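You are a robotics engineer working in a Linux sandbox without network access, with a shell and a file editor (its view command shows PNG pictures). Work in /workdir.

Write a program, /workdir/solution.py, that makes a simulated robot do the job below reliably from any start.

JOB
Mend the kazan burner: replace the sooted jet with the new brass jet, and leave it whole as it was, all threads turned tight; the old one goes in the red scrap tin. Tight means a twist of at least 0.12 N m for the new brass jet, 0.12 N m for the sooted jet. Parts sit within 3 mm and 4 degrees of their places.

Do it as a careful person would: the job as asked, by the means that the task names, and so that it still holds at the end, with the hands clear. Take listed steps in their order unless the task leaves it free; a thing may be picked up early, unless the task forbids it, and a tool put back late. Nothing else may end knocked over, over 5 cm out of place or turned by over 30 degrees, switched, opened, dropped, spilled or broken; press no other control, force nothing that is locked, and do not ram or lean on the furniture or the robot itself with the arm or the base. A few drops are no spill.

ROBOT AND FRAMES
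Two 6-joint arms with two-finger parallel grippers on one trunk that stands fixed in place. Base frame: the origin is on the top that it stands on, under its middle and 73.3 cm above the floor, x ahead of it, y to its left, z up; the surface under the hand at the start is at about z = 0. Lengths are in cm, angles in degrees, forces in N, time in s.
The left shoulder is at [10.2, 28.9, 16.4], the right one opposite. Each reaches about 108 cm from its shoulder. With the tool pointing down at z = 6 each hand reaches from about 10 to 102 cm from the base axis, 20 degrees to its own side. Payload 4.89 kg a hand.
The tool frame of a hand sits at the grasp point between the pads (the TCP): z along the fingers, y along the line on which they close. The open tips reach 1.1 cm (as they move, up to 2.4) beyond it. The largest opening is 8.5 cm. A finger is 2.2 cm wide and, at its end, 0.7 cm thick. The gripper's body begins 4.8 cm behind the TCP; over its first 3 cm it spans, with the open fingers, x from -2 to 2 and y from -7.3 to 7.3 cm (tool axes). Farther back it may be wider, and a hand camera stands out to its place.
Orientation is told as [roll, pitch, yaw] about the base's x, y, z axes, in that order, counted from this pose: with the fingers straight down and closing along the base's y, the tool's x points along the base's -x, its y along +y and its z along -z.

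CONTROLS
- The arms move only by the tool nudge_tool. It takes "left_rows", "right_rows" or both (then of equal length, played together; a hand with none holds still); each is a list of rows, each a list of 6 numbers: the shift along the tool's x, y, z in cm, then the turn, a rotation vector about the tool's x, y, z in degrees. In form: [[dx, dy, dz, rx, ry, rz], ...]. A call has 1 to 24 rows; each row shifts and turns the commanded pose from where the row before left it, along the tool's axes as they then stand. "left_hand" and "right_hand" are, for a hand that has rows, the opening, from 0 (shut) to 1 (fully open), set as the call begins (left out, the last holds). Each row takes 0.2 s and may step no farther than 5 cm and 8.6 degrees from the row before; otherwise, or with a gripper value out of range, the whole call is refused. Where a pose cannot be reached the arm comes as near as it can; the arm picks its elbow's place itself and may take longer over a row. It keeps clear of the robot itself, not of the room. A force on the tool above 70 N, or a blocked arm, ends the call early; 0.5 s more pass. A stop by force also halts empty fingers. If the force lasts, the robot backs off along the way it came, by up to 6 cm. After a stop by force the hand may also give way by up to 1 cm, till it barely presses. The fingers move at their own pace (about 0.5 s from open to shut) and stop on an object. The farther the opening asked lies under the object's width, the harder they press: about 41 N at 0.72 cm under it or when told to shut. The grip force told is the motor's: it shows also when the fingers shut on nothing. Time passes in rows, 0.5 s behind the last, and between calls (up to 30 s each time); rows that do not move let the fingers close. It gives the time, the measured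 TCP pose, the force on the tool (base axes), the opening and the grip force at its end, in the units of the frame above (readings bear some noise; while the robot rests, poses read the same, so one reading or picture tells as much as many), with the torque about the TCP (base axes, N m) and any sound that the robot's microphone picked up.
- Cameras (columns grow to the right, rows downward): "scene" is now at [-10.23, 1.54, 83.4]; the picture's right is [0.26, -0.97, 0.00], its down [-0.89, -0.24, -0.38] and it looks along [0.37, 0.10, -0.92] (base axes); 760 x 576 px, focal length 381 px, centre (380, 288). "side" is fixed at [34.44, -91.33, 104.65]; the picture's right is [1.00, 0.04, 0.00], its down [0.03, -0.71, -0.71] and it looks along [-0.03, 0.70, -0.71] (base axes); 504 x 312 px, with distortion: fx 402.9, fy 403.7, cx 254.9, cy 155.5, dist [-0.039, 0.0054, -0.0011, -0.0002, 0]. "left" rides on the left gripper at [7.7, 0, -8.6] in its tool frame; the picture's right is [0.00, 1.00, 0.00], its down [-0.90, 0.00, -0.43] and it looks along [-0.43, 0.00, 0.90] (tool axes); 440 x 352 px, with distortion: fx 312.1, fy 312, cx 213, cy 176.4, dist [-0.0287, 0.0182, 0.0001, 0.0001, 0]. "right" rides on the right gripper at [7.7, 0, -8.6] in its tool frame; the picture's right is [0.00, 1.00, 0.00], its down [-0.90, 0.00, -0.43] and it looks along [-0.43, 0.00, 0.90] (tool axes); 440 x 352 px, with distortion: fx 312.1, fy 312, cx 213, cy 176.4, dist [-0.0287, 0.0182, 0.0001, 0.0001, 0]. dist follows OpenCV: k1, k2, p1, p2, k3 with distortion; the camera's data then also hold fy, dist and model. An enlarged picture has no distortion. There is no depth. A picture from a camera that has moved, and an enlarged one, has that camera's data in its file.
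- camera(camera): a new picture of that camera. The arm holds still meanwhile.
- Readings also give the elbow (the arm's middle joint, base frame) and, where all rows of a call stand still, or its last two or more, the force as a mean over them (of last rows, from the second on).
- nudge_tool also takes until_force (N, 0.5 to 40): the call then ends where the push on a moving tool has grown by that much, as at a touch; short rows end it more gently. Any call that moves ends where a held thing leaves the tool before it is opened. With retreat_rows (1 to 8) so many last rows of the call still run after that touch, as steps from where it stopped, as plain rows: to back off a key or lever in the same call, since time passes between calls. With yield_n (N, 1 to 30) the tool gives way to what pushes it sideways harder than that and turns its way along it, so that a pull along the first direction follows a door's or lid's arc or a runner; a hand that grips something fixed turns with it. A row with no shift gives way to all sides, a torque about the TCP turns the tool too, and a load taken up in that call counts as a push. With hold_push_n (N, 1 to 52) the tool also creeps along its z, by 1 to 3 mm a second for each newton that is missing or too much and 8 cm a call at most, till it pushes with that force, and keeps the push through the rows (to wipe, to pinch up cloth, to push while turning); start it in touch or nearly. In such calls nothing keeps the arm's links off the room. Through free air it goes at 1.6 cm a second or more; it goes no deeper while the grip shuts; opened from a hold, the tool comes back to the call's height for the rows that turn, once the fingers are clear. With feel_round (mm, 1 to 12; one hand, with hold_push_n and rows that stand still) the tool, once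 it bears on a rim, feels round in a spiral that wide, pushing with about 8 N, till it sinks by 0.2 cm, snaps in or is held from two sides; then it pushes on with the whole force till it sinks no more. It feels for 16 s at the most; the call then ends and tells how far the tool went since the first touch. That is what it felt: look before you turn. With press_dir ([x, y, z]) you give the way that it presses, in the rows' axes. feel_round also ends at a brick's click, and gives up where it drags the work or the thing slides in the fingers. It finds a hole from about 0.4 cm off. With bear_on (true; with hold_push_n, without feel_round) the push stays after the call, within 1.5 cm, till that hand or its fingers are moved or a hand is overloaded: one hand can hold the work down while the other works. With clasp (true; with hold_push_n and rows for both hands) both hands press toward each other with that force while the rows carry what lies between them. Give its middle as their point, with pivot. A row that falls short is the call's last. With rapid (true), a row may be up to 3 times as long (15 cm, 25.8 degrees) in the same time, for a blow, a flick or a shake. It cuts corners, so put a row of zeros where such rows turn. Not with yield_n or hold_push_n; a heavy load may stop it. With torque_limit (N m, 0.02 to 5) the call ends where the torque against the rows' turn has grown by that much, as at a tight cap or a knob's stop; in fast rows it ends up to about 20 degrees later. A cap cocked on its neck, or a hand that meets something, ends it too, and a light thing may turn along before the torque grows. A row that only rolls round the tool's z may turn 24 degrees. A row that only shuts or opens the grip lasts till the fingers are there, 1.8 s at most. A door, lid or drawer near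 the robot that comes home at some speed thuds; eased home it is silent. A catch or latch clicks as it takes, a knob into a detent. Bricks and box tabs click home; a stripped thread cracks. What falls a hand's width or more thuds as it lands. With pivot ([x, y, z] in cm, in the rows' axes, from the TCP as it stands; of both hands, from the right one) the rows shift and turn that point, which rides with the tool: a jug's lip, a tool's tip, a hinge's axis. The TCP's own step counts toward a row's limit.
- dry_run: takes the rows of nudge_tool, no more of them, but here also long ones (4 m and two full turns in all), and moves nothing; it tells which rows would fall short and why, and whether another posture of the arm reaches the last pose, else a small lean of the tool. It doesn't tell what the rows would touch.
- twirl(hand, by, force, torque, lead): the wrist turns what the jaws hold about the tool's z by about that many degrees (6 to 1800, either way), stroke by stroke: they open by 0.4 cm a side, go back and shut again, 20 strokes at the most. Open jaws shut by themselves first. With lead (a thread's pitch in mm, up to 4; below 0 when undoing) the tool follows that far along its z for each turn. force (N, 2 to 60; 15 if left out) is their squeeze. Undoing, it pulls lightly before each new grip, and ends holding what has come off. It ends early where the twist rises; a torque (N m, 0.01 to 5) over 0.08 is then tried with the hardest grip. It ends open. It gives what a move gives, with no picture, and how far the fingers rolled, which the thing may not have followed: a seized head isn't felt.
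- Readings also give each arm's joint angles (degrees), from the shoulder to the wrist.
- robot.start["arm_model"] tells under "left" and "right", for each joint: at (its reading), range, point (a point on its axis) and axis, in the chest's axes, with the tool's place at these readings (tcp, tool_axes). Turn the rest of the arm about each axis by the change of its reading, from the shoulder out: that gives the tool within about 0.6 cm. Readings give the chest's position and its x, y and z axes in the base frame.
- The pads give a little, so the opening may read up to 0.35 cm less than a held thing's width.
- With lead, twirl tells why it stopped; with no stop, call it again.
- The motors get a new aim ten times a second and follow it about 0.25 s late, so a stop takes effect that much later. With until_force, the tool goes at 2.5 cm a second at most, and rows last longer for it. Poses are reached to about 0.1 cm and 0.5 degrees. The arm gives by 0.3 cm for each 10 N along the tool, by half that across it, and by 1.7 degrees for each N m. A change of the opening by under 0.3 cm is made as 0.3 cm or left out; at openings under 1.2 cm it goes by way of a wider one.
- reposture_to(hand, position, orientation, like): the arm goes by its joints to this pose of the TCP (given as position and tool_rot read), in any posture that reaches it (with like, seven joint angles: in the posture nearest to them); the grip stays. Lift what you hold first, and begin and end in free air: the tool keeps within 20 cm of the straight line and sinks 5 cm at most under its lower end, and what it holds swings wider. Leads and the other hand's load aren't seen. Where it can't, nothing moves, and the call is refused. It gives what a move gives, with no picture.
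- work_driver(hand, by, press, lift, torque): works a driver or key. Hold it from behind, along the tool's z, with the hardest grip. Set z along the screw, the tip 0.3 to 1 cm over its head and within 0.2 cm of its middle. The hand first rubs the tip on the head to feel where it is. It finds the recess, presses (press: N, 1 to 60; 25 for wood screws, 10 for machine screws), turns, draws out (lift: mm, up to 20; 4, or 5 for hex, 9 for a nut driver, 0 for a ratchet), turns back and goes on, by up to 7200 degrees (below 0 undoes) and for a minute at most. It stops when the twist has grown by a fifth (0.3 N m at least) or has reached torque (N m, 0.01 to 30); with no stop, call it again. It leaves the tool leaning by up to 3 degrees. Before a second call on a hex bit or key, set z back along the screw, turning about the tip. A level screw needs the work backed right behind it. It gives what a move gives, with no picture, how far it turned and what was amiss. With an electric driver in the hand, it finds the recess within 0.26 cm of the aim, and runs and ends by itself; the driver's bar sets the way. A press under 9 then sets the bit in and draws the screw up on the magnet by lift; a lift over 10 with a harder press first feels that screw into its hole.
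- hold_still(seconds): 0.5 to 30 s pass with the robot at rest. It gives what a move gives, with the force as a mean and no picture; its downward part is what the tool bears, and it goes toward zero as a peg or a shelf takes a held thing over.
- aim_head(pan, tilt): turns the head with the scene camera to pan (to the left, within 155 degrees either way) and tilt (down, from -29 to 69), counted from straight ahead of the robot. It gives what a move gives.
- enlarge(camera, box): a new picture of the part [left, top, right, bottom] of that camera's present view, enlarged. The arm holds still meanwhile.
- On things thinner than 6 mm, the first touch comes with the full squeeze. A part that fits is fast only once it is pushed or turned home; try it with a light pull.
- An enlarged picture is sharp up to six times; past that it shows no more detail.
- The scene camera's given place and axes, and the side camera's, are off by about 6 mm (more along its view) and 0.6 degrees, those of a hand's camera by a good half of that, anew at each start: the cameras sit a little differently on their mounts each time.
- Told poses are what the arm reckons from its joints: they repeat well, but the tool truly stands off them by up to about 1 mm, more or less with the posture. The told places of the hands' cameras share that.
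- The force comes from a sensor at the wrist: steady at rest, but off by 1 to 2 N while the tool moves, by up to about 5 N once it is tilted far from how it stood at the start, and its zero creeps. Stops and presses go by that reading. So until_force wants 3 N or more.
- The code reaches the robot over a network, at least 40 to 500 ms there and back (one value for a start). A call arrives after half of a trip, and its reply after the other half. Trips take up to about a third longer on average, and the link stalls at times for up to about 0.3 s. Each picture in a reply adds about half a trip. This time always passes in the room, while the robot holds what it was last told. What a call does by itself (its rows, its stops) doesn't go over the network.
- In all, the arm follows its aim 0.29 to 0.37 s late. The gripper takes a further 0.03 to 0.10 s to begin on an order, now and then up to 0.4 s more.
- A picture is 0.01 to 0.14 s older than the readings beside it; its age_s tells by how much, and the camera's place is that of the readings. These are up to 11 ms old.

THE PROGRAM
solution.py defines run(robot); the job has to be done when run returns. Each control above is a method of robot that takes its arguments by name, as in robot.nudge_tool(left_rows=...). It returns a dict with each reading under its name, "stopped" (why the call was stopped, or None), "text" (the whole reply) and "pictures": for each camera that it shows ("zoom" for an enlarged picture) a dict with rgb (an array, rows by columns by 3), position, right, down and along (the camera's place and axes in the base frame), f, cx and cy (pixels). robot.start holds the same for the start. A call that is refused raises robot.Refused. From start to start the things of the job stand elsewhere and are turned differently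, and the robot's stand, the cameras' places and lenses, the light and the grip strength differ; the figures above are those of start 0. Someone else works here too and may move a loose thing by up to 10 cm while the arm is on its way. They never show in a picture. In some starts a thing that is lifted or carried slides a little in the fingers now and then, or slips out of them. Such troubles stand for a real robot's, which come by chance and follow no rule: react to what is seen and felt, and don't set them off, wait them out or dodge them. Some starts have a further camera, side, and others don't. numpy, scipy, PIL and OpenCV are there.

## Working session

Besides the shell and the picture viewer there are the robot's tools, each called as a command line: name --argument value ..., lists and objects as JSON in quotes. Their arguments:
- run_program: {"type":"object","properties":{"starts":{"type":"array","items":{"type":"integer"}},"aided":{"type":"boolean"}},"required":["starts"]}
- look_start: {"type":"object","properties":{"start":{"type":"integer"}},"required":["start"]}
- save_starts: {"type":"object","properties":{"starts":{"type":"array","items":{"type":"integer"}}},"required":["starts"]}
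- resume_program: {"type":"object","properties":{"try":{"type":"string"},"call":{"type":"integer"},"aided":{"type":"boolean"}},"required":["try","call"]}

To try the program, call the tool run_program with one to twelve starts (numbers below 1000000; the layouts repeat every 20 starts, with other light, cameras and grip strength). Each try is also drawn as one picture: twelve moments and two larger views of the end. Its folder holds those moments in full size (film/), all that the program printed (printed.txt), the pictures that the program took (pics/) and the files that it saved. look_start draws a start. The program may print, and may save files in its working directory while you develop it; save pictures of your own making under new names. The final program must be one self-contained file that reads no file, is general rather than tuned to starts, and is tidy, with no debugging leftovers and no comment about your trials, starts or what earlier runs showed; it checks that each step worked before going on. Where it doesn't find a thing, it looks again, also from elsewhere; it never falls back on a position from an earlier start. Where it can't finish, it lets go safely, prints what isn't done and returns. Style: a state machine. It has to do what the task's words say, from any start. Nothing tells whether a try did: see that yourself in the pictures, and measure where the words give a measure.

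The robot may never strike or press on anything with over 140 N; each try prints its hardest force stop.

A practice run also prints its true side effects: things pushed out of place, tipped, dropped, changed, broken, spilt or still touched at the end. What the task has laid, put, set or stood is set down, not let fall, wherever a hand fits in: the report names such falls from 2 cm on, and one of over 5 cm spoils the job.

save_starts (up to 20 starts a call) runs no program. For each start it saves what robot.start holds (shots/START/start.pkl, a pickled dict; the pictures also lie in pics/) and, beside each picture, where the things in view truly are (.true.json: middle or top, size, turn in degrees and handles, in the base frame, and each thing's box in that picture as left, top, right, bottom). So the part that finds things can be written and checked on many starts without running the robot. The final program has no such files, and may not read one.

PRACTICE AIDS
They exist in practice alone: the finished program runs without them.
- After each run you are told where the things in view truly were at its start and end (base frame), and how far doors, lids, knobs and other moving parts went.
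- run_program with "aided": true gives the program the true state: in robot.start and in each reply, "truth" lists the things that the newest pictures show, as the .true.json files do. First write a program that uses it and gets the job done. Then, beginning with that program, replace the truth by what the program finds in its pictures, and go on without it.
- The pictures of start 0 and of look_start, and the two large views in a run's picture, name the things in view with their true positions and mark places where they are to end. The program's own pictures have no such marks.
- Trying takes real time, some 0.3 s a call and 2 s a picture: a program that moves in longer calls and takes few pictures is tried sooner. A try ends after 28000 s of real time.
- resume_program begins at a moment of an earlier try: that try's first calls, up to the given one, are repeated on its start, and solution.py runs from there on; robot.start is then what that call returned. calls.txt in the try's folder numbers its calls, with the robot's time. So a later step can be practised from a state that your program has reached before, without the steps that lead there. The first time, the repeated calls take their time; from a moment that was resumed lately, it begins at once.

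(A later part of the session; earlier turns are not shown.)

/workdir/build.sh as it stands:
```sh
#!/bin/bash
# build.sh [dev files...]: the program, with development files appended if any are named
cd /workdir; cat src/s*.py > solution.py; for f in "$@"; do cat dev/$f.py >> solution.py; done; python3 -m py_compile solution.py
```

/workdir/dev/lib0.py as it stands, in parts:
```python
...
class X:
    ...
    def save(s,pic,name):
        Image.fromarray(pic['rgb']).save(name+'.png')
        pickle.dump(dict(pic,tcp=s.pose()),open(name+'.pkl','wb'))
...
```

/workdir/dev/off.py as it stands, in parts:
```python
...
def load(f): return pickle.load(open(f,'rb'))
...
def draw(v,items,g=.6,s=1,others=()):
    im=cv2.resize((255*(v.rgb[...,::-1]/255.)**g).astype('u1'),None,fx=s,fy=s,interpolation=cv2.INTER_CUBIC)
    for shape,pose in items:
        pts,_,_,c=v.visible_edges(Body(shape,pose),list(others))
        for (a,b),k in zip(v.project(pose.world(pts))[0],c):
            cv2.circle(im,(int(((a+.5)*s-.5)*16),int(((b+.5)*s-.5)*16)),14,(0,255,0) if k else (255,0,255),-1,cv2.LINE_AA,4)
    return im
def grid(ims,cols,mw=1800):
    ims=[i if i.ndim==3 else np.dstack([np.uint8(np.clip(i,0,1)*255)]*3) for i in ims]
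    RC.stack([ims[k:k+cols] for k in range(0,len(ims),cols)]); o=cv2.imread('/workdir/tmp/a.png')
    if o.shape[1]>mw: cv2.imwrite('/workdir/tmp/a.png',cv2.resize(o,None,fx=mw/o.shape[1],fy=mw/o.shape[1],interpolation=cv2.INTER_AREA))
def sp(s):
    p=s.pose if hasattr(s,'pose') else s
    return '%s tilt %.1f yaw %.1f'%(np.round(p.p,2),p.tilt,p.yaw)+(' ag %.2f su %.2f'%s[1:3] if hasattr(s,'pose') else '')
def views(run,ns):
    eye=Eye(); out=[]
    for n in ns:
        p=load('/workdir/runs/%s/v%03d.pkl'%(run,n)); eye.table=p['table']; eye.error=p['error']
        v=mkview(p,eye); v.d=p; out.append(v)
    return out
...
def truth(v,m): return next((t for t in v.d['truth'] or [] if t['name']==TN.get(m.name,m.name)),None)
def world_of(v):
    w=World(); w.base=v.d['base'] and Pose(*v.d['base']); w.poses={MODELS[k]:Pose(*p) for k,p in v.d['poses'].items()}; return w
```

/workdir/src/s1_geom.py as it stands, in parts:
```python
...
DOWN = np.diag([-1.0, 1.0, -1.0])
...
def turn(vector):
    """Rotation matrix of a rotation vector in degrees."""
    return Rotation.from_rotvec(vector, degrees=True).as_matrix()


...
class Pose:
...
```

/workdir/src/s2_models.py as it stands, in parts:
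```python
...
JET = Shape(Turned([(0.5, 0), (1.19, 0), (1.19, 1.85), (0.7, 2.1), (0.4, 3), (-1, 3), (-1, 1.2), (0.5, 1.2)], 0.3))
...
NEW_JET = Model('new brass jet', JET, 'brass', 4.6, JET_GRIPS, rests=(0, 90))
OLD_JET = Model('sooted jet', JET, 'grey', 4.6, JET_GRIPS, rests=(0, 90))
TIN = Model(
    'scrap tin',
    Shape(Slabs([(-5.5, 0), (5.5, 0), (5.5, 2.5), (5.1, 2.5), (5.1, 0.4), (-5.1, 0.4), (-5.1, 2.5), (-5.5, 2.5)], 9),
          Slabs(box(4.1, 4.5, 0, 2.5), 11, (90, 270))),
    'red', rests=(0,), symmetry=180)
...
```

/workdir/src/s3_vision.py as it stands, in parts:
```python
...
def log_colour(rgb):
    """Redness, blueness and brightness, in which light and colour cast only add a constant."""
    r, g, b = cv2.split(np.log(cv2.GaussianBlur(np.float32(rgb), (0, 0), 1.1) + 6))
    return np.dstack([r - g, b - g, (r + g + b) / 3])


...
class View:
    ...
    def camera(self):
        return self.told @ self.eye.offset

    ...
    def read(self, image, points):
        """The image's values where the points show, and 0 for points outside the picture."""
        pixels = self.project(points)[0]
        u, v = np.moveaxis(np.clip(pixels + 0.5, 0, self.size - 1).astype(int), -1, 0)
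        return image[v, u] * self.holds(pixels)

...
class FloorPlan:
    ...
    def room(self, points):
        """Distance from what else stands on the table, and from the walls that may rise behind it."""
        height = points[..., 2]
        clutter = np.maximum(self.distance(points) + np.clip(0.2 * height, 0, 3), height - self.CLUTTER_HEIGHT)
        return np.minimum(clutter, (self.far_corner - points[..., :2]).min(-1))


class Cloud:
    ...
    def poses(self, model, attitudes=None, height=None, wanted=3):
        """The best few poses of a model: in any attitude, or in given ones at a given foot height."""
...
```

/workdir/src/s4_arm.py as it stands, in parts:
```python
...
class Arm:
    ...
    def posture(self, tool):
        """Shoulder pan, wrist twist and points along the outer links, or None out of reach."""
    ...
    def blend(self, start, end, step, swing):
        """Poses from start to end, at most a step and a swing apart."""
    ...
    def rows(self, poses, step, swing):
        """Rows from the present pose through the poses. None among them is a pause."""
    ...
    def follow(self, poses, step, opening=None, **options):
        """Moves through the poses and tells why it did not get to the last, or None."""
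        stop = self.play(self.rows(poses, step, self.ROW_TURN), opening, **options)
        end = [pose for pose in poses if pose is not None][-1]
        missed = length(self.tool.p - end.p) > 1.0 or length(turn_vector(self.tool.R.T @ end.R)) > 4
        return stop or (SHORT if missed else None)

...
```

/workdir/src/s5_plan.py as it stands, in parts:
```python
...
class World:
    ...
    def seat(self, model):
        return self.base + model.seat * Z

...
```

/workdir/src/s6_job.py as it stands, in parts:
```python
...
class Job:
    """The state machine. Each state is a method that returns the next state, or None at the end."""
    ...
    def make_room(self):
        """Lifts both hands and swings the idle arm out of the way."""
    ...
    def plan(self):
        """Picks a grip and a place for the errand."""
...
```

View /workdir/tmp/a.png

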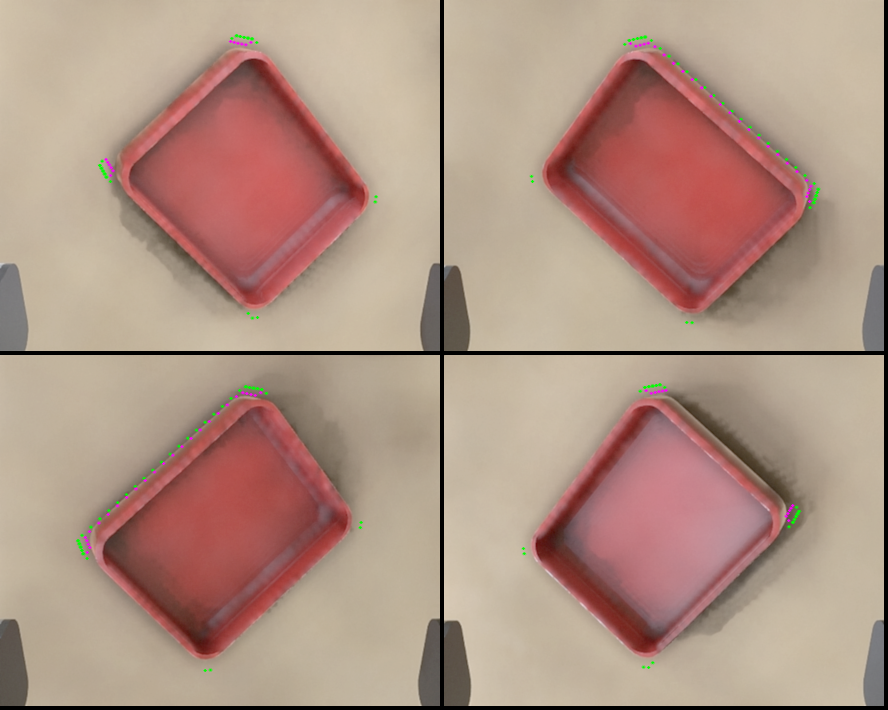

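```bash
cd /workdir && cat > tmp/a.py <<'EOF'
exec(open('dev/off.py').read())
vs=views('021_start4',[0,1,2,8,9,10,11,27,28]); 
t=truth(vs[3],NEW_JET); print(t)
w=world_of(vs[3]); print(sp(w.poses[NEW_JET]), sp(w.poses[TIN]))
grid([draw(v,[(JET,w.poses[NEW_JET])] if k<7 else [(JET,w.seat(OLD_JET))],s=1) for k,v in enumerate(vs)],3)
EOF
python3 tmp/a.py
```

```text
{'name': 'new brass jet', 'centre': [39.5, -9.8, 1.2], 'size': [2.4, 2.4, 3.0], 'yaw': 104.0, 'tilt': 90, 'foot_top_z': [0.0, 2.4]}
[ 39.62 -10.01   1.96] tilt 1.4 yaw -73.1 [20.5  -8.59 -1.75] tilt 19.6 yaw -84.4
```

View /workdir/tmp/a.png

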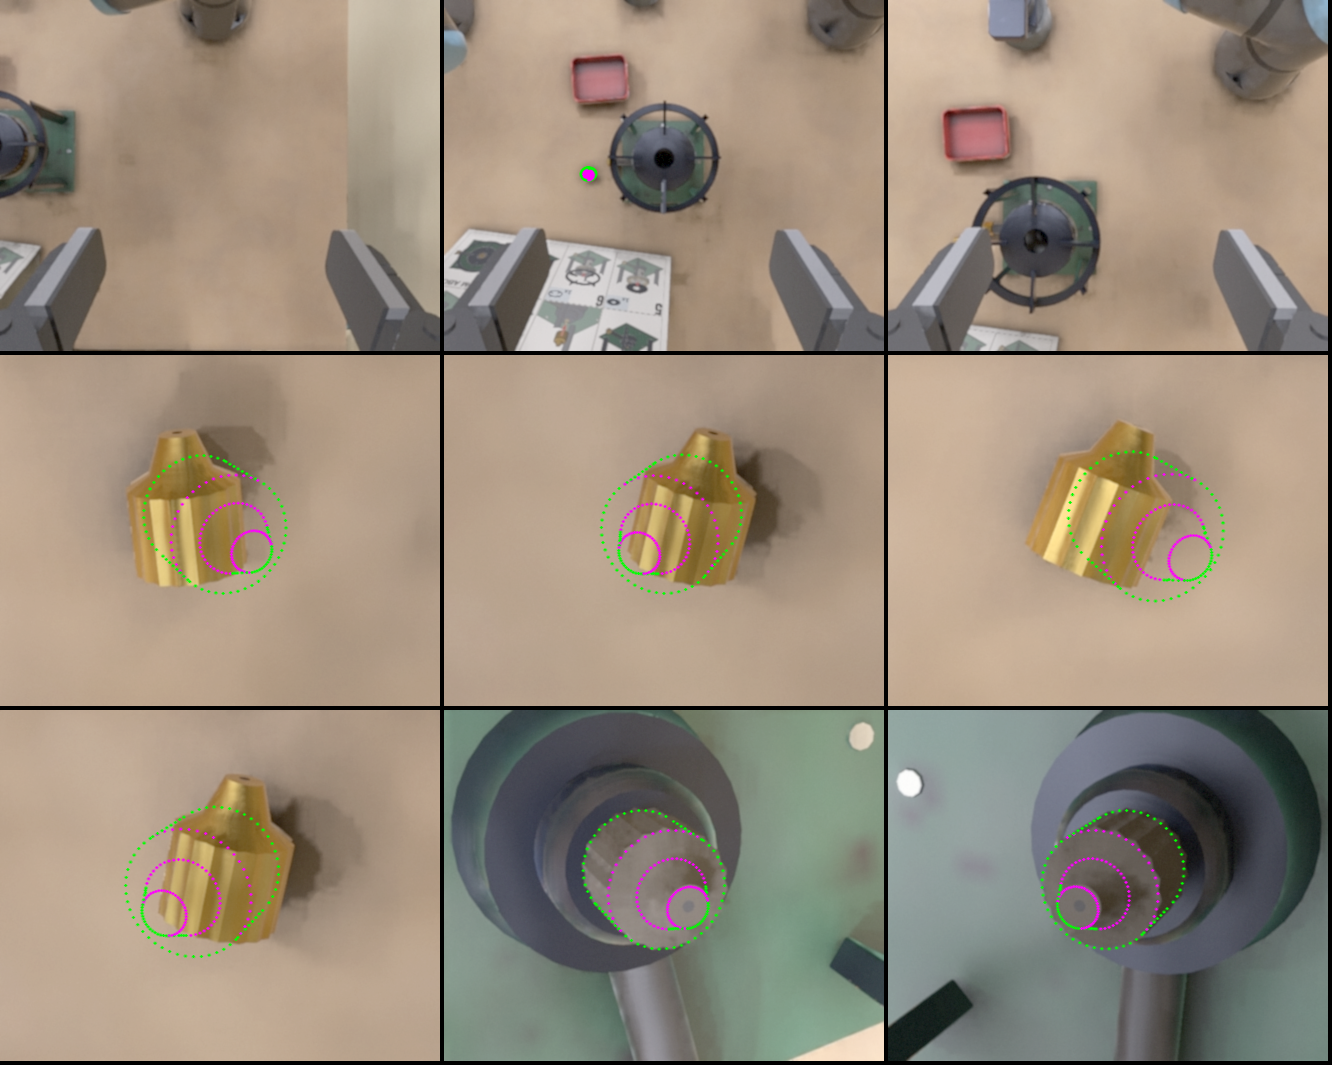

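```bash
cd /workdir && cat > dev/reach.py <<'EOF'

def run(robot):
    job=Job(robot); job.make_room(); arm=job.arm
    L=open('log.txt','w')
    print(robot.start['arm_model'],file=L)
    arm.follow(arm.blend(arm.tool,Pose((35,5,30),turn(-50*Z)@DOWN),4,8),4)
    texts=set()
    for z in (3.5,20):
      for tw in (-100,0,100):
        print('z',z,'twist',tw,file=L)
        for y in range(12,-31,-3):
            s=''
            for x in range(6,31,2):
                p=Pose((x,y,z),DOWN); pan=arm.posture(p).pan
                p=Pose((x,y,z),turn((pan+tw)*Z)@DOWN)
                path=arm.blend(arm.tool,p,40,70)[1:]
                t=robot.dry_run(left_rows=arm.rows(path,100,180))['text']
                ok='fall short' not in t
                if not ok and len(texts)<12: texts.add(t)
                s+='.' if ok else '#'
                if ok and s.endswith('...'): break
            print('%4d %s'%(y,s),file=L,flush=True)
    for t in texts: print(t,file=L)
EOF
./build.sh reach; python3 - <<'EOF'
import json,glob
for s in range(20):
    t=json.load(open(glob.glob('/workdir/shots/%d/pics/*scene*.true.json'%s)[0]))
    t=t if isinstance(t,list) else t.get('things',t)
    d={}
    for f in glob.glob('/workdir/shots/%d/pics/*.true.json'%s):
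        t=json.load(open(f)); t=t if isinstance(t,list) else t.get('things',t)
        for e in t: d[e['name']]=e
    print(s,[(n[:8],d[n].get('centre',d[n].get('top'))[:2],d[n]['yaw']) for n in ('kazan support ring','new brass jet','red scrap tin','leaflet') if n in d])
EOF
```

```text
0 [('kazan su', [37.0, 15.0], -90.0), ('new bras', [20.9, -0.3], 26.0), ('red scra', [28.2, -11.5], 38.0), ('leaflet', [52.6, -19.4], -106.0)]
1 [('kazan su', [37.0, 15.0], -90.0), ('new bras', [25.0, 0.0], -105.0), ('red scra', [29.0, -15.0], -90.0), ('leaflet', [60.0, -19.1], -84.0)]
2 [('kazan su', [37.0, 15.0], -90.0), ('new bras', [27.5, -3.7], 153.0), ('leaflet', [65.1, 1.1], -93.0)]
3 [('kazan su', [37.0, 5.0], -90.0), ('new bras', [24.5, -27.3], -119.0), ('leaflet', [62.7, -10.7], -99.0)]
4 [('kazan su', [37.0, 5.0], -90.0), ('new bras', [39.5, -9.8], 104.0), ('leaflet', [63.5, -15.4], -97.0)]
5 [('kazan su', [37.0, 15.0], -90.0), ('new bras', [13.4, 4.7], 82.0), ('red scra', [30.4, -10.1], 175.0), ('leaflet', [64.3, -15.6], -85.0)]
6 [('kazan su', [32.0, 10.0], -90.0), ('new bras', [30.3, -8.5], 135.0), ('leaflet', [59.1, -21.8], -88.0)]
7 [('kazan su', [32.0, 10.0], -90.0), ('new bras', [33.5, -21.9], -52.0), ('red scra', [30.7, -10.4], -97.0), ('leaflet', [48.8, -22.5], -87.0)]
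8 [('kazan su', [37.0, 15.0], -90.0), ('new bras', [23.5, 10.2], -19.0), ('red scra', [29.0, -15.0], -90.0), ('leaflet', [65.4, -3.5], -90.0)]
9 [('kazan su', [32.0, 10.0], -90.0), ('new bras', [9.5, -3.7], 35.0), ('red scra', [22.2, -9.8], 55.0), ('leaflet', [56.6, -15.7], -86.0)]
10 [('kazan su', [32.0, 10.0], -90.0), ('new bras', [25.1, -1.7], 84.0), ('red scra', [28.4, -13.1], -7.0), ('leaflet', [57.0, -22.2], -86.0)]
11 [('kazan su', [32.0, 10.0], -90.0), ('new bras', [13.0, 5.3], 107.0), ('leaflet', [54.5, -13.0], -90.0)]
12 [('kazan su', [32.0, 10.0], -90.0), ('new bras', [14.1, -11.2], -139.0), ('leaflet', [55.9, -7.2], -99.0)]
13 [('kazan su', [37.0, 15.0], -90.0), ('new bras', [16.4, -6.1], 37.0), ('red scra', [29.0, -15.0], -90.0), ('leaflet', [64.6, -20.3], -90.0)]
14 [('kazan su', [32.0, 10.0], -90.0), ('new bras', [25.2, -11.4], 130.0), ('leaflet', [57.8, -6.3], -90.0)]
15 [('kazan su', [32.0, 10.0], -90.0), ('new bras', [32.0, -8.8], -95.0), ('leaflet', [52.8, -5.9], -90.0)]
16 [('kazan su', [32.0, 10.0], -90.0), ('new bras', [14.8, -2.3], -162.0), ('leaflet', [57.3, -15.0], -96.0)]
17 [('kazan su', [37.0, 15.0], -90.0), ('new bras', [19.1, -2.4], 170.0), ('red scra', [25.5, -12.0], 76.0), ('leaflet', [64.3, -7.3], -86.0)]
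18 [('kazan su', [37.0, 15.0], -90.0), ('new bras', [19.5, -10.4], 177.0), ('red scra', [34.0, -4.0], -86.0), ('leaflet', [61.0, -0.6], -99.0)]
19 [('kazan su', [32.0, 10.0], -90.0), ('new bras', [41.7, -8.4], -108.0), ('leaflet', [60.8, -6.9], -91.0)]
```

run_program --starts '[4]'

```text
start 4: the program ran to its end; ended at 103 s after 554 calls; force stops 0; side effects: none; picture: runs/022_start4/film.png
truly, at the start (base frame, cm): burner head middle [37.0, 5.0, 6.9], turned -90.0 degrees; brass flame ring middle [37.0, 5.0, 10.9], turned -90.0 degrees; flame cap middle [37.0, 5.0, 11.8], turned -90.0 degrees; kazan support ring middle [37.0, 5.0, 13.5], turned -90.0 degrees; new brass jet middle [39.5, -9.8, 1.2], turned 104.0 degrees; gorelka scrap top [20.4, -7.9, 0.4], turned -86.0 degrees; leaflet middle [63.5, -15.4, 13.3], turned -97.0 degrees
truly, at the end (base frame, cm): burner head middle [37.0, 5.0, 6.9], turned -90.0 degrees; brass flame ring middle [37.0, 5.0, 10.9], turned -90.0 degrees; flame cap middle [37.0, 5.0, 11.8], turned -90.0 degrees; kazan support ring middle [37.0, 5.0, 13.5], turned -90.0 degrees; new brass jet middle [39.5, -9.8, 1.2], turned 104.0 degrees; gorelka scrap top [20.4, -7.9, 0.4], turned -86.0 degrees; red scrap tin middle [20.4, -7.9, 1.3], turned -86.0 degrees; leaflet middle [63.5, -15.4, 13.3], turned -97.0 degrees
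```

```bash
cd /workdir && python3 - <<'EOF'
L=open('runs/022_start4/log.txt').read().split('\n')
print(L[0][:1500])
B=[L[1+16*k:17+16*k] for k in range(6)]
for r in zip(*B): print(' | '.join(s.ljust(20) for s in r))
for t in L[97:]: print(t[:330])
EOF
```

```text
{'left': {'at': [8.56, 5.6, 0.0, 90.41, 96.08, 89.93, 8.48], 'range': [[-170.0, 170.0], [-95.0, 112.0], [0.0, 0.0], [2.0, 164.0], [-66.0, 273.0], [-170.0, 170.0], [-175.0, 175.0]], 'point': [[6.0, 42.0, 0.0], [3.95, 28.35, 0.0], [3.95, 28.35, 0.0], [9.99, 40.69, 42.3], [48.54, 34.89, 38.2], [46.65, 22.33, 38.2], [56.55, 20.83, 28.21]], 'axis': [[0.0, 0.0, -1.0], [0.1489, 0.9889, 0.0], [0.0, 0.0, 0.0], [0.1489, 0.9889, 0.0], [-0.1489, -0.9889, 0.0], [0.9889, -0.1489, 0.0012], [-0.001, 0.0014, 1.0]], 'slides': [False, False, False, False, False, False, False], 'tcp': [56.57, 20.81, 14.01], 'tool_axes': [[-1.0, 0.0015, -0.001], [0.0015, 1.0, -0.0014], [0.001, -0.0014, -1.0]]}, 'right': {'at': [10.65, 1.3, 0.0, 95.09, 96.44, 89.91, 10.71], 'range': [[-170.0, 170.0], [-95.0, 112.0], [0.0, 0.0], [2.0, 164.0], [-66.0, 273.0], [-170.0, 170.0], [-175.0, 175.0]], 'point': [[6.0, -42.0, 0.0], [3.45, -28.44, 0.0], [3.45, -28.44, 0.0], [6.82, -41.13, 42.49], [45.1, -33.93, 38.13], [42.75, -21.45, 38.13], [52.59, -19.58, 28.14]], 'axis': [[0.0, 0.0, 1.0], [-0.1849, 0.9828, 0.0], [0.0, 0.0, 0.0], [-0.1849, 0.9828, 0.0], [0.1849, -0.9828, 0.0], [-0.9828, -0.1849, -0.0008], [0.0005, 0.0016, -1.0]], 'slides': [False, False, False, False, False, False, False], 'tcp': [52.59, -19.56, 13.93], 'tool_axes': [[-1.0, 0.001, -0.0005], [0.001, 1.0, 0.0016], [0.0005, 0.0016, -1.0]]}}
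z 3.5 twist -100     | z 3.5 twist 0        | z 3.5 twist 100      | z 20 twist -100      | z 20 twist 0         | z 20 twist 100      
  12 ...             |   12 ...             |   12 ...             |   12 ...             |   12 ...             |   12 ...            
   9 ...             |    9 ...             |    9 ...             |    9 ...             |    9 ...             |    9 ...            
   6 ...             |    6 ##...           |    6 ##...           |    6 ...             |    6 ...             |    6 ...            
   3 #...            |    3 ###...          |    3 ##...           |    3 ...             |    3 ...             |    3 ...            
   0 #...            |    0 ###...          |    0 #...            |    0 ...             |    0 ...             |    0 ...            
  -3 #...            |   -3 ##...           |   -3 ##...           |   -3 ...             |   -3 ...             |   -3 ...            
  -6 #...            |   -6 ...             |   -6 ##...           |   -6 ...             |   -6 ...             |   -6 ...            
  -9 ...             |   -9 ...             |   -9 #...            |   -9 ...             |   -9 ...             |   -9 ...            
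 -12 ...             |  -12 ...             |  -12 ...             |  -12 ...             |  -12 ...             |  -12 ...            
 -15 ...             |  -15 ...             |  -15 ...             |  -15 ########...     |  -15 #######...      |  -15 #######...     
 -18 ...             |  -18 ...             |  -18 ...             |  -18 #########...    |  -18 #########...    |  -18 #########...   
 -21 ...             |  -21 ...             |  -21 ...             |  -21 #########...    |  -21 ###########..   |  -21 ###########..  
 -24 .#########...   |  -24 .##########..   |  -24 .############   |  -24 #########...    |  -24 ############.   |  -24 ###########..  
 -27 ############.   |  -27 ############.   |  -27 #############   |  -27 ##########...   |  -27 #############   |  -27 ############.  
 -30 #############   |  -30 #############   |  -30 #############   |  -30 ##########...   |  -30 #############   |  -30 ############.  
left hand would fall short: row 2 (row 2: the arm would meet the robot's body; short by 1.2 cm and 4.0 degrees; no clear posture reaches the last pose from here; it does with the tool turned by [15.0, 2.0, 0.0] degrees about the base axes)
left hand would fall short: row 2 (row 2: the arm would meet the other arm; short by 4.8 cm and 13.0 degrees; no clear posture reaches the last pose from here; it does with the tool turned by [-25.0, 16.0, 0.0] degrees about the base axes)
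left hand would fall short: row 2 (row 2: the arm would meet the robot's body; short by 0.5 cm and 1.0 degrees; no clear posture reaches the last pose from here; it does with the tool turned by [-15.0, -3.0, 0.0] degrees about the base axes)
left hand would fall short: row 2 (row 2: the arm would meet the other arm; short by 3.4 cm and 9.0 degrees; no clear posture reaches the last pose from here; it does with the tool turned by [-13.0, 7.0, 0.0] degrees about the base axes)
left hand would fall short: row 2 (row 2: the arm would meet the robot's body; short by 2.3 cm and 7.0 degrees; no clear posture reaches the last pose from here)
left hand would fall short: row 2 (row 2: the arm would meet the other arm; short by 7.9 cm and 21.0 degrees; another posture of the arm reaches the last pose)
left hand would fall short: row 2 (row 2: the arm would meet the robot's body; short by 2.0 cm and 6.0 degrees; no clear posture reaches the last pose from here)
left hand would fall short: row 2 (row 2: the arm would meet the other arm; short by 8.2 cm and 22.0 degrees; no clear posture reaches the last pose from here; it does with the tool turned by [4.0, -30.0, 0.0] degrees about the base axes)
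left hand would fall short: row 2 (row 2: the arm would meet the other arm; short by 8.7 cm and 24.0 degrees; no clear posture reaches the last pose from here; it does with the tool turned by [1.0, -15.0, 0.0] degrees about the base axes)
left hand would fall short: row 2 (row 2: the arm would meet the other arm; short by 6.2 cm and 18.0 degrees; no clear posture reaches the last pose from here; it does with the tool turned by [-30.0, -5.0, 0.0] degrees about the base axes)
left hand would fall short: row 2 (row 2: the arm would meet the other arm; short by 7.3 cm and 20.0 degrees; no clear posture reaches the last pose from here; it does with the tool turned by [-18.0, -24.0, 0.0] degrees about the base axes)
left hand would fall short: row 2 (row 2: the arm would meet the other arm; short by 4.3 cm and 11.0 degrees; no clear posture reaches the last pose from here; it does with the tool turned by [-29.0, -7.0, 0.0] degrees about the base axes)
```

```bash
cd /workdir && cat > dev/reach.py <<'EOF'

def run(robot):
    from PIL import Image
    job=Job(robot); arm=job.arm; idle=job.idle_arm
    ims=[]
    for pan,tilt in ((-70,35),(-140,35),(75,35)):
        robot.aim_head(pan=pan,tilt=tilt); ims.append(robot.camera(camera='scene')['pictures']['scene']['rgb'])
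    Image.fromarray(np.hstack(ims)).resize((1500,379)).save('room.png')
EOF
./build.sh reach
```

```text
(no output)
```

run_program --starts '[3,9,18]' --aided true

```text
start 3: the program crashed; ended at 0 s after 1 calls; force stops 0; side effects: none; picture: runs/023_start3/film.png
truly, at the start (base frame, cm): burner head middle [37.0, 5.0, 6.9], turned -90.0 degrees; brass flame ring middle [37.0, 5.0, 10.9], turned -90.0 degrees; flame cap middle [37.0, 5.0, 11.8], turned -90.0 degrees; kazan support ring middle [37.0, 5.0, 13.5], turned -90.0 degrees; new brass jet middle [24.5, -27.3, 1.2], turned -119.0 degrees; gorelka scrap top [20.4, -3.8, 0.4], turned 74.0 degrees; leaflet middle [62.7, -10.7, 13.3], turned -99.0 degrees
truly, at the end (base frame, cm): burner head middle [37.0, 5.0, 6.9], turned -90.0 degrees; brass flame ring middle [37.0, 5.0, 10.9], turned -90.0 degrees; flame cap middle [37.0, 5.0, 11.8], turned -90.0 degrees; kazan support ring middle [37.0, 5.0, 13.5], turned -90.0 degrees; new brass jet middle [24.5, -27.3, 1.2], turned -119.0 degrees; gorelka scrap top [20.4, -3.8, 0.4], turned 74.0 degrees; leaflet middle [62.7, -10.7, 13.3], turned -99.0 degrees
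Traceback (most recent call last):
  File "solution.py", line 1426, in run
    robot.aim_head(pan=pan,tilt=tilt); ims.append(robot.camera(camera='scene')['pictures']['scene']['rgb'])
    ~~~~~~~~~~~~~~^^^^^^^^^^^^^^^^^^^
Refused: no such method

start 9: the program crashed; ended at 0 s after 1 calls; force stops 0; side effects: none; picture: runs/023_start9/film.png
truly, at the start (base frame, cm): burner head middle [32.0, 10.0, 6.9], turned -90.0 degrees; brass flame ring middle [32.0, 10.0, 10.9], turned -90.0 degrees; flame cap middle [32.0, 10.0, 11.8], turned -90.0 degrees; kazan support ring middle [32.0, 10.0, 13.5], turned -90.0 degrees; new brass jet middle [9.5, -3.7, 1.2], turned 35.0 degrees; sooted jet middle [32.0, 10.0, 6.1], turned -90.0 degrees; gorelka scrap top [22.2, -9.8, 0.4], turned 55.0 degrees; leaflet middle [56.6, -15.7, 13.3], turned -86.0 degrees; red scrap tin middle [22.2, -9.8, 1.3], turned 55.0 degrees
truly, at the end (base frame, cm): burner head middle [32.0, 10.0, 6.9], turned -90.0 degrees; brass flame ring middle [32.0, 10.0, 10.9], turned -90.0 degrees; flame cap middle [32.0, 10.0, 11.8], turned -90.0 degrees; kazan support ring middle [32.0, 10.0, 13.5], turned -90.0 degrees; new brass jet middle [9.5, -3.7, 1.2], turned 35.0 degrees; sooted jet middle [32.0, 10.0, 6.1], turned -90.0 degrees; gorelka scrap top [22.2, -9.8, 0.4], turned 55.0 degrees; leaflet middle [56.6, -15.7, 13.3], turned -86.0 degrees; red scrap tin middle [22.2, -9.8, 1.3], turned 55.0 degrees
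Traceback (most recent call last):
  File "solution.py", line 1426, in run
    robot.aim_head(pan=pan,tilt=tilt); ims.append(robot.camera(camera='scene')['pictures']['scene']['rgb'])
    ~~~~~~~~~~~~~~^^^^^^^^^^^^^^^^^^^
Refused: no such method

start 18: the program crashed; ended at 0 s after 1 calls; force stops 0; side effects: none; picture: runs/023_start18/film.png
truly, at the start (base frame, cm): burner head middle [37.0, 15.0, 6.9], turned -90.0 degrees; brass flame ring middle [37.0, 15.0, 10.9], turned -90.0 degrees; flame cap middle [37.0, 15.0, 11.8], turned -90.0 degrees; kazan support ring middle [37.0, 15.0, 13.5], turned -90.0 degrees; new brass jet middle [19.5, -10.4, 1.2], turned 177.0 degrees; gorelka scrap top [34.0, -4.0, 0.4], turned -86.0 degrees; leaflet middle [61.0, -0.6, 13.3], turned -99.0 degrees; red scrap tin middle [34.0, -4.0, 1.3], turned -86.0 degrees
truly, at the end (base frame, cm): burner head middle [37.0, 15.0, 6.9], turned -90.0 degrees; brass flame ring middle [37.0, 15.0, 10.9], turned -90.0 degrees; flame cap middle [37.0, 15.0, 11.8], turned -90.0 degrees; kazan support ring middle [37.0, 15.0, 13.5], turned -90.0 degrees; new brass jet middle [19.5, -10.4, 1.2], turned 177.0 degrees; gorelka scrap top [34.0, -4.0, 0.4], turned -86.0 degrees; leaflet middle [61.0, -0.6, 13.3], turned -99.0 degrees; red scrap tin middle [34.0, -4.0, 1.3], turned -86.0 degrees
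Traceback (most recent call last):
  File "solution.py", line 1426, in run
    robot.aim_head(pan=pan,tilt=tilt); ims.append(robot.camera(camera='scene')['pictures']['scene']['rgb'])
    ~~~~~~~~~~~~~~^^^^^^^^^^^^^^^^^^^
Refused: no such method
```

```bash
cd /workdir && python3 -c "
import cv2,glob,numpy as np
cv2.imwrite('tmp/a.png',np.vstack([cv2.imread(f) for f in sorted(glob.glob('runs/023_*/room.png'))]))"
```

```text
Traceback (most recent call last):
  File "<string>", line 3, in <module>
    cv2.imwrite('tmp/a.png',np.vstack([cv2.imread(f) for f in sorted(glob.glob('runs/023_*/room.png'))]))
                            ~~~~~~~~~^^^^^^^^^^^^^^^^^^^^^^^^^^^^^^^^^^^^^^^^^^^^^^^^^^^^^^^^^^^^^^^^^^^
ValueError: need at least one array to concatenate
```

View /workdir/tmp/a.png

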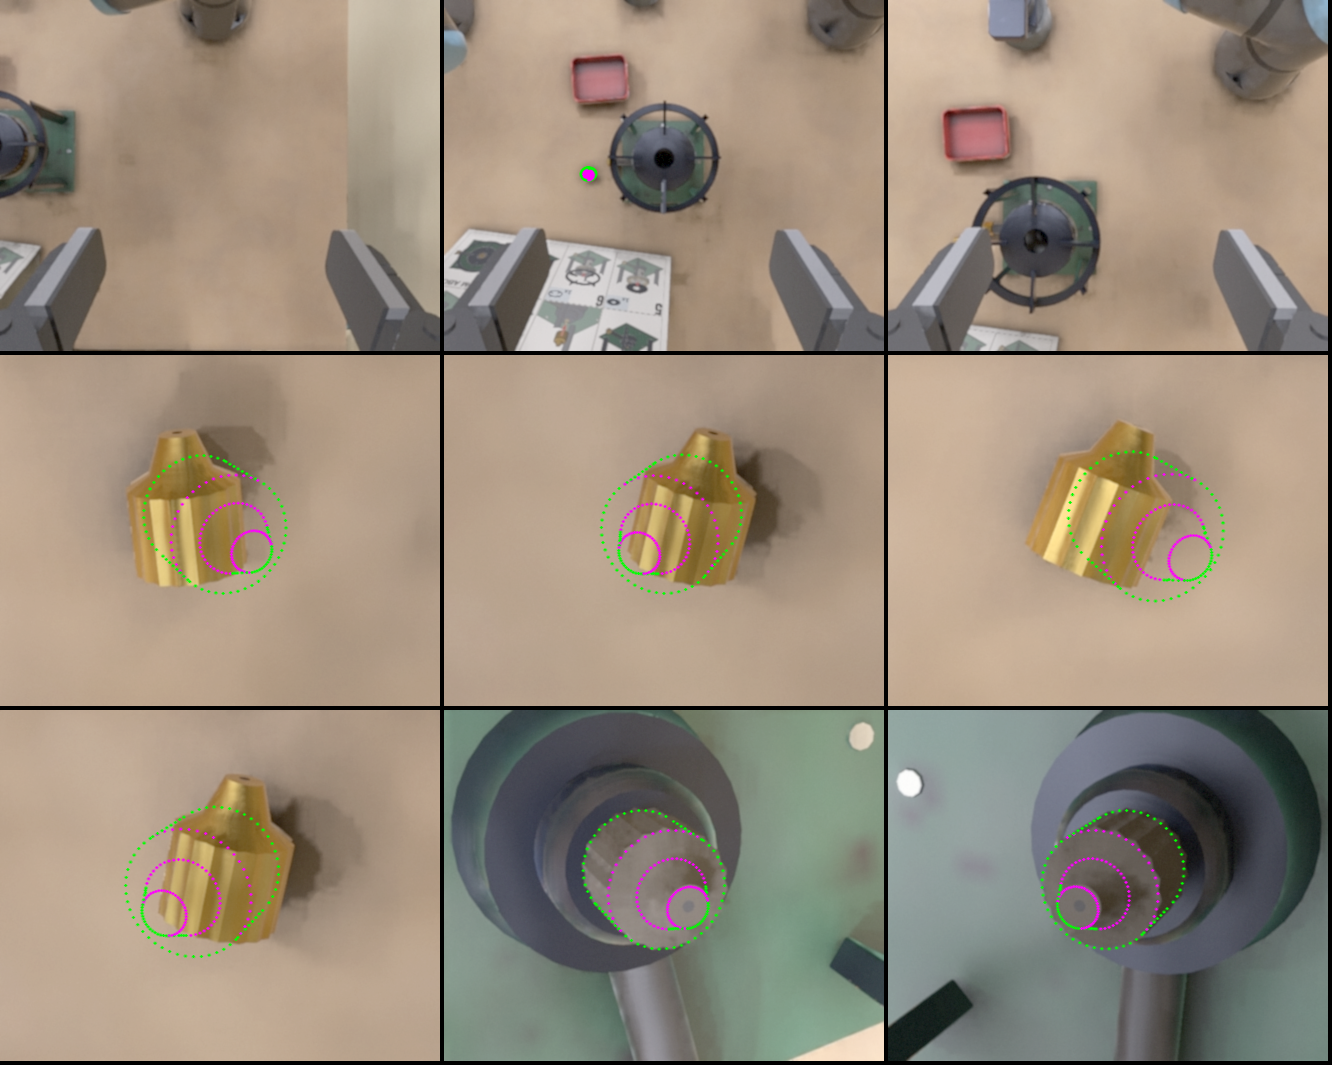

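```bash
cd /workdir && python3 -c "
import cv2,glob,numpy as np
ims=[cv2.resize(cv2.imread(glob.glob('shots/%d/pics/*scene.png'%s)[0]),(570,432)) for s in (3,9,18)]
sd=[cv2.resize(cv2.imread(f),(570,353)) for f in sorted(glob.glob('shots/*/pics/*side.png'))[:3]]
cv2.imwrite('tmp/a.png',np.vstack([np.hstack(ims),np.hstack(sd)]))"
```

```text
(no output)
```

View /workdir/tmp/a.png

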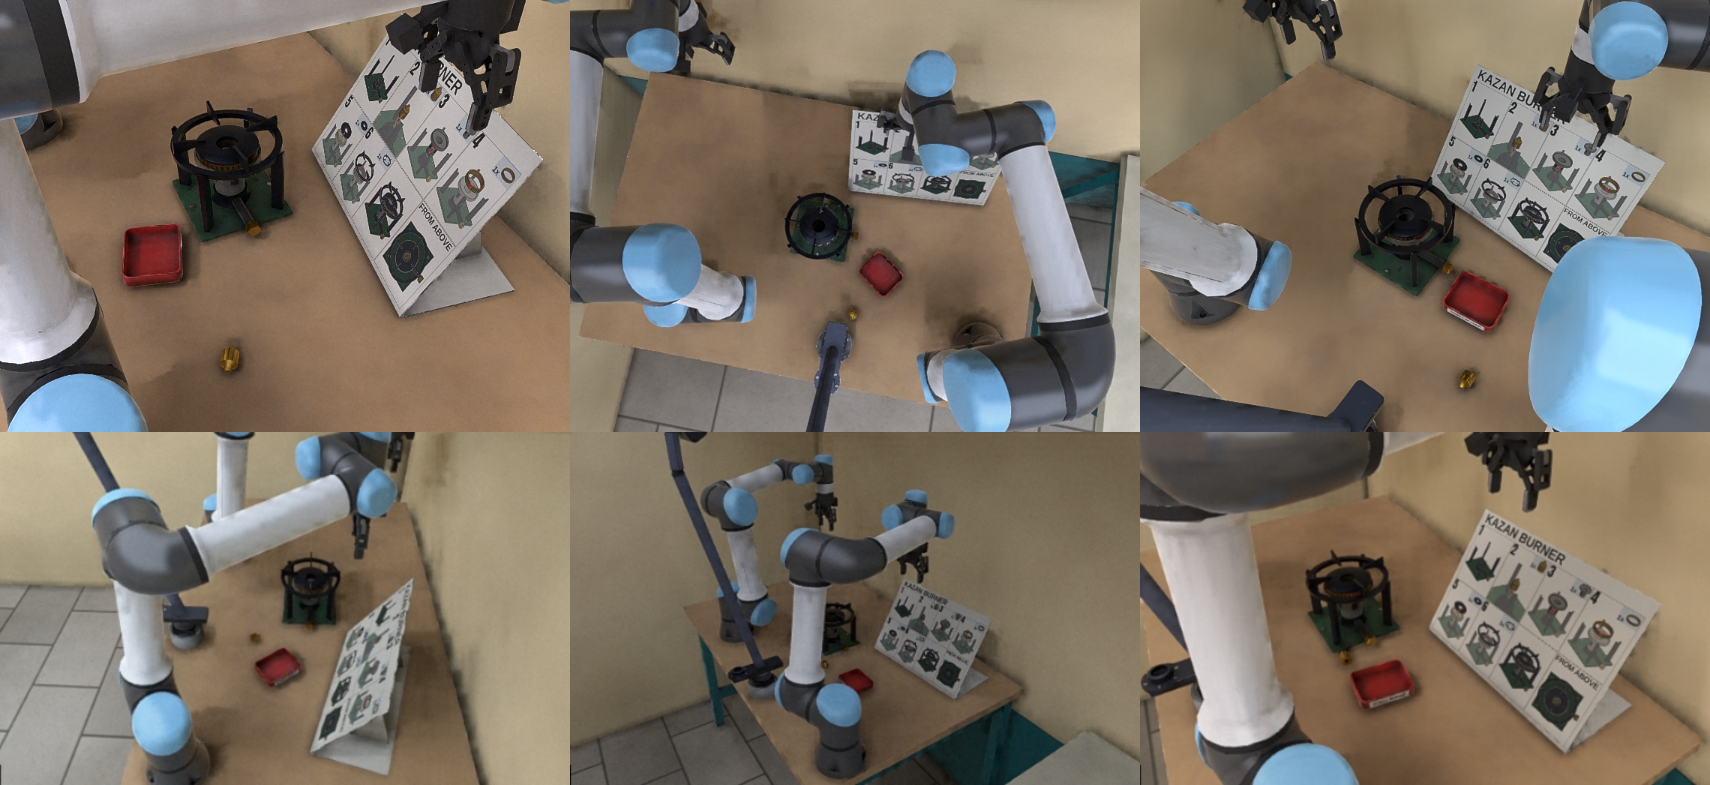

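```bash
cd /workdir && cat > dev/reach.py <<'EOF'

def run(robot):
    r=robot.hold_still(seconds=0.5)
    print(r['text'])
EOF
./build.sh reach
```

```text
(no output)
```

resume_program --try "021_start4" --call 196 --aided true

```text
start 4: the program ran to its end; ended at 408 s after 1 calls; force stops 0; side effects: gorelka old jet is still touched; picture: runs/024_start4/film.png
truly, at the start (base frame, cm): burner head middle [37.0, 5.0, 6.9], turned -90.0 degrees; brass flame ring middle [37.0, 5.0, 10.9], turned -90.0 degrees; flame cap middle [37.0, 5.0, 11.8], turned -90.0 degrees; kazan support ring middle [37.0, 5.0, 13.5], turned -90.0 degrees; new brass jet middle [39.5, -9.8, 1.2], turned 104.0 degrees; gorelka scrap top [20.4, -7.9, 0.4], turned -86.0 degrees; leaflet middle [63.5, -15.4, 13.3], turned -97.0 degrees
truly, at the end (base frame, cm): burner head middle [14.0, 10.0, 3.9], turned -89.0 degrees; brass flame ring middle [56.0, 15.9, 0.9], turned -89.0 degrees; flame cap middle [37.9, 56.0, 0.7], turned -91.0 degrees; kazan support ring middle [43.9, 34.1, 1.7], turned -90.0 degrees; new brass jet middle [31.3, -20.3, 1.2], turned -163.0 degrees; gorelka scrap top [20.4, -7.9, 0.4], turned -86.0 degrees; red scrap tin middle [20.4, -7.9, 1.3], turned -86.0 degrees; leaflet middle [63.5, -15.4, 13.3], turned -97.0 degrees
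time_s: 407.6
left_position: [22.35, -7.66, 8.47]
left_tool_rot: [0.4, 0.1, 118.7]
left_ft_force: [0.1, 0.1, -0.6]
left_mean force: [0.27, 0.06, -0.56]
left_torque: [-0.01, 0.0, 0.02]
left_grip_width: 2.39
left_finger_force: 38.8
left_joint angles: [56.7, 13.9, 0.0, 115.7, 129.7, 89.6, 175.5]
left_elbow: [11.0, 33.09, 57.69]
right_position: [35.49, -62.63, 46.04]
right_tool_rot: [0.0, 0.0, -34.9]
right_ft_force: [0.7, 0.4, 0.2]
right_mean force: [0.75, 0.34, 0.23]
right_torque: [-0.07, 0.11, 0.01]
right_grip_width: 8.51
right_finger_force: 0.0
right_joint angles: [-56.9, -18.4, 0.0, 88.2, 69.8, 90.0, -22.0]
right_elbow: [-0.69, -30.41, 56.68]
chest position: [0.0, -0.0, 16.41]
chest axes: [[1.0, 0.0, 0.0], [0.0, 1.0, 0.0], [0.0, 0.0, 1.0]]
```

```bash
cd /workdir && cat > tmp/a.py <<'EOF'
exec(open('dev/off.py').read())
for n in range(0,55):
    d=load('runs/021_start0/v%03d.pkl'%n)
    for t in d['truth'] or []:
        if t['name']=='leaflet': print(n,t['centre'],t['yaw'],end=' | ')
vs=views('021_start0',[0,1,2,18,19])
r=np.load('runs/021_start0/plan.npy')
im=np.dstack([np.uint8((r>0)*120+np.clip(r*8,0,135))]*3); im=cv2.resize(im,None,fx=3,fy=3,interpolation=cv2.INTER_NEAREST)
cv2.circle(im,((-4+70)*3,(50+10)*3),15,(0,0,255),1)
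grid([draw(v,[]) for v in vs]+[im],3)
EOF
python3 tmp/a.py; ls runs/021_start0/film
```

```text
3 [52.6, -19.4, 13.3] -106.0 | 6 [52.6, -19.4, 13.3] -106.0 | 8 [52.6, -19.4, 13.3] -106.0 | 9 [52.6, -19.4, 13.3] -106.0 | 10 [52.6, -19.4, 13.3] -106.0 | 11 [52.6, -19.4, 13.3] -106.0 | 14 [52.6, -19.4, 13.3] -106.0 | 16 [52.6, -19.4, 13.3] -106.0 | 18 [57.0, -22.3, 13.3] -115.0 | 19 [57.0, -22.3, 13.3] -115.0 | 20 [57.0, -22.3, 13.3] -115.0 | 22 [57.0, -22.3, 13.3] -115.0 | 23 [57.0, -22.3, 13.3] -115.0 | 24 [57.0, -22.3, 13.3] -115.0 | 26 [57.0, -22.3, 13.3] -115.0 | 27 [57.0, -22.3, 13.3] -115.0 | 28 [57.0, -22.3, 13.3] -115.0 | 29 [57.0, -22.3, 13.3] -115.0 | 30 [57.0, -22.3, 13.3] -115.0 | 31 [57.0, -22.3, 13.3] -115.0 | 32 [57.0, -22.3, 13.3] -115.0 | 33 [57.0, -22.3, 13.3] -115.0 | 34 [57.0, -22.3, 13.3] -115.0 | 35 [57.0, -22.3, 13.3] -115.0 | 37 [57.0, -22.3, 13.3] -115.0 | 41 [57.0, -22.3, 13.3] -115.0 | 43 [57.0, -22.3, 13.3] -115.0 | 44 [57.0, -22.3, 13.3] -115.0 | 45 [57.0, -22.3, 13.3] -115.0 | 49 [57.0, -22.3, 13.3] -115.0 | 00_0s.png
01_23s.png
02_53s.png
03_84s.png
04_109s.png
05_141s.png
06_180s.png
07_222s.png
08_274s.png
09_446s.png
10_627s.png
11_748s.png
```

View /workdir/tmp/a.png

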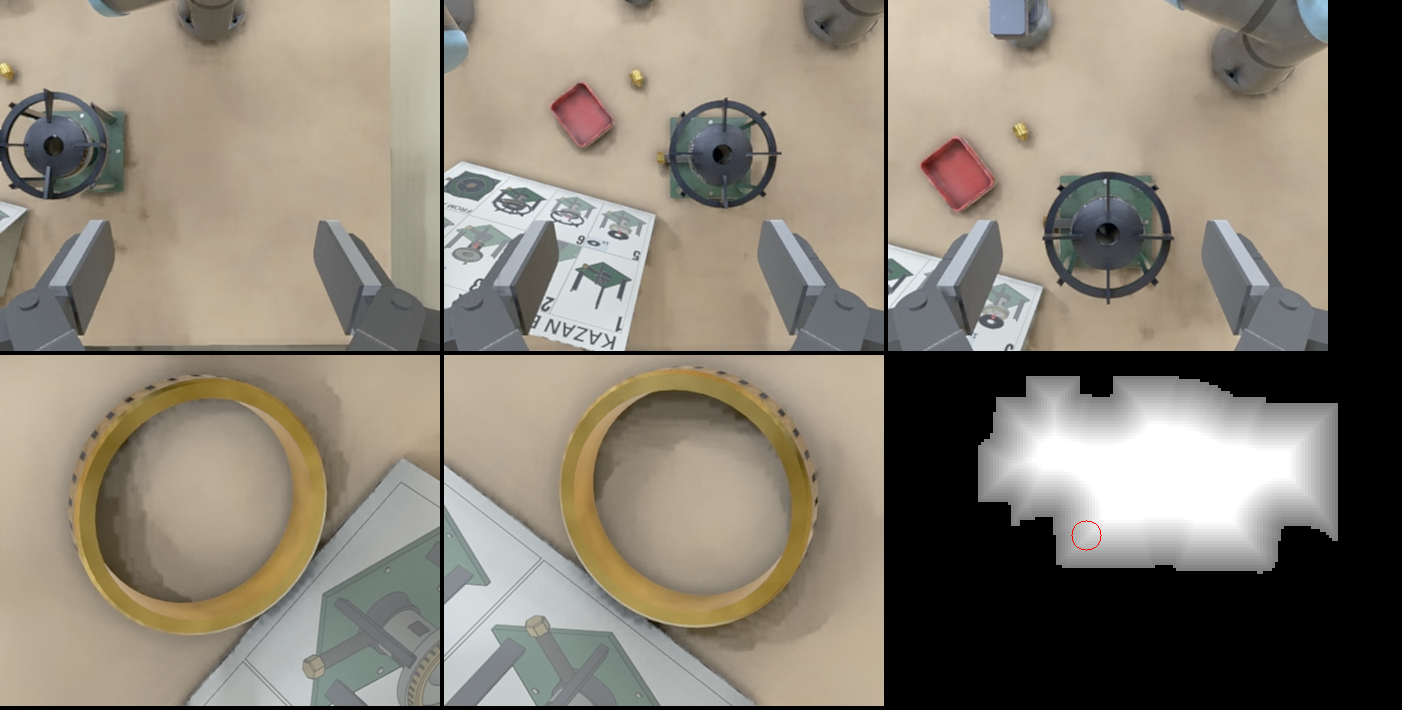

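```bash
cd /workdir && cat > tmp/a.py <<'EOF'
exec(open('dev/off.py').read())
ims=[]
for run in ('021_start0','021_start4','020_start10'):
    vs=views(run,[0,1,2]); v=vs[1]
    c=log_colour(v.rgb)-v.eye.table
    print(run,v.eye.table.round(2),[c[j,i].round(2) for i,j in ((100,200),(150,330),(30,260),(200,230),(300,260),(60,100),(400,130))])
    ims+=[draw(v,[]),v.share['table'],np.clip(.5+c[...,0]*3,0,1),np.clip(.5+c[...,1]*2,0,1)]
grid(ims,4)
EOF
python3 tmp/a.py
```

```text
021_start0 [ 0.14 -0.23  4.84] [array([-0.21,  0.24,  0.25], dtype=float32), array([-0.19,  0.24,  0.47], dtype=float32), array([-0.2 ,  0.23, -0.06], dtype=float32), array([-0.18,  0.25,  0.45], dtype=float32), array([ 0.03, -0.03, -0.15], dtype=float32), array([-0.01,  0.01,  0.07], dtype=float32), array([ 0., -0., -0.], dtype=float32)]
021_start4 [ 0.23 -0.24  4.67] [array([-0.03,  0.01,  0.22], dtype=float32), array([-0.2 ,  0.24,  0.6 ], dtype=float32), array([-0.24,  0.34, -0.76], dtype=float32), array([-0.01,  0.  , -0.13], dtype=float32), array([ 0.01, -0.02, -0.04], dtype=float32), array([-0.01,  0.02,  0.14], dtype=float32), array([-0.  ,  0.02,  0.02], dtype=float32)]
020_start10 [ 0.24 -0.32  4.73] [array([-0.03,  0.03,  0.06], dtype=float32), array([-0.2 ,  0.27,  0.58], dtype=float32), array([-0.19,  0.25,  0.44], dtype=float32), array([ 0.01, -0.  , -0.07], dtype=float32), array([ 0.01, -0.02, -0.02], dtype=float32), array([-0.02,  0.04,  0.11], dtype=float32), array([-0.  ,  0.03,  0.01], dtype=float32)]
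```

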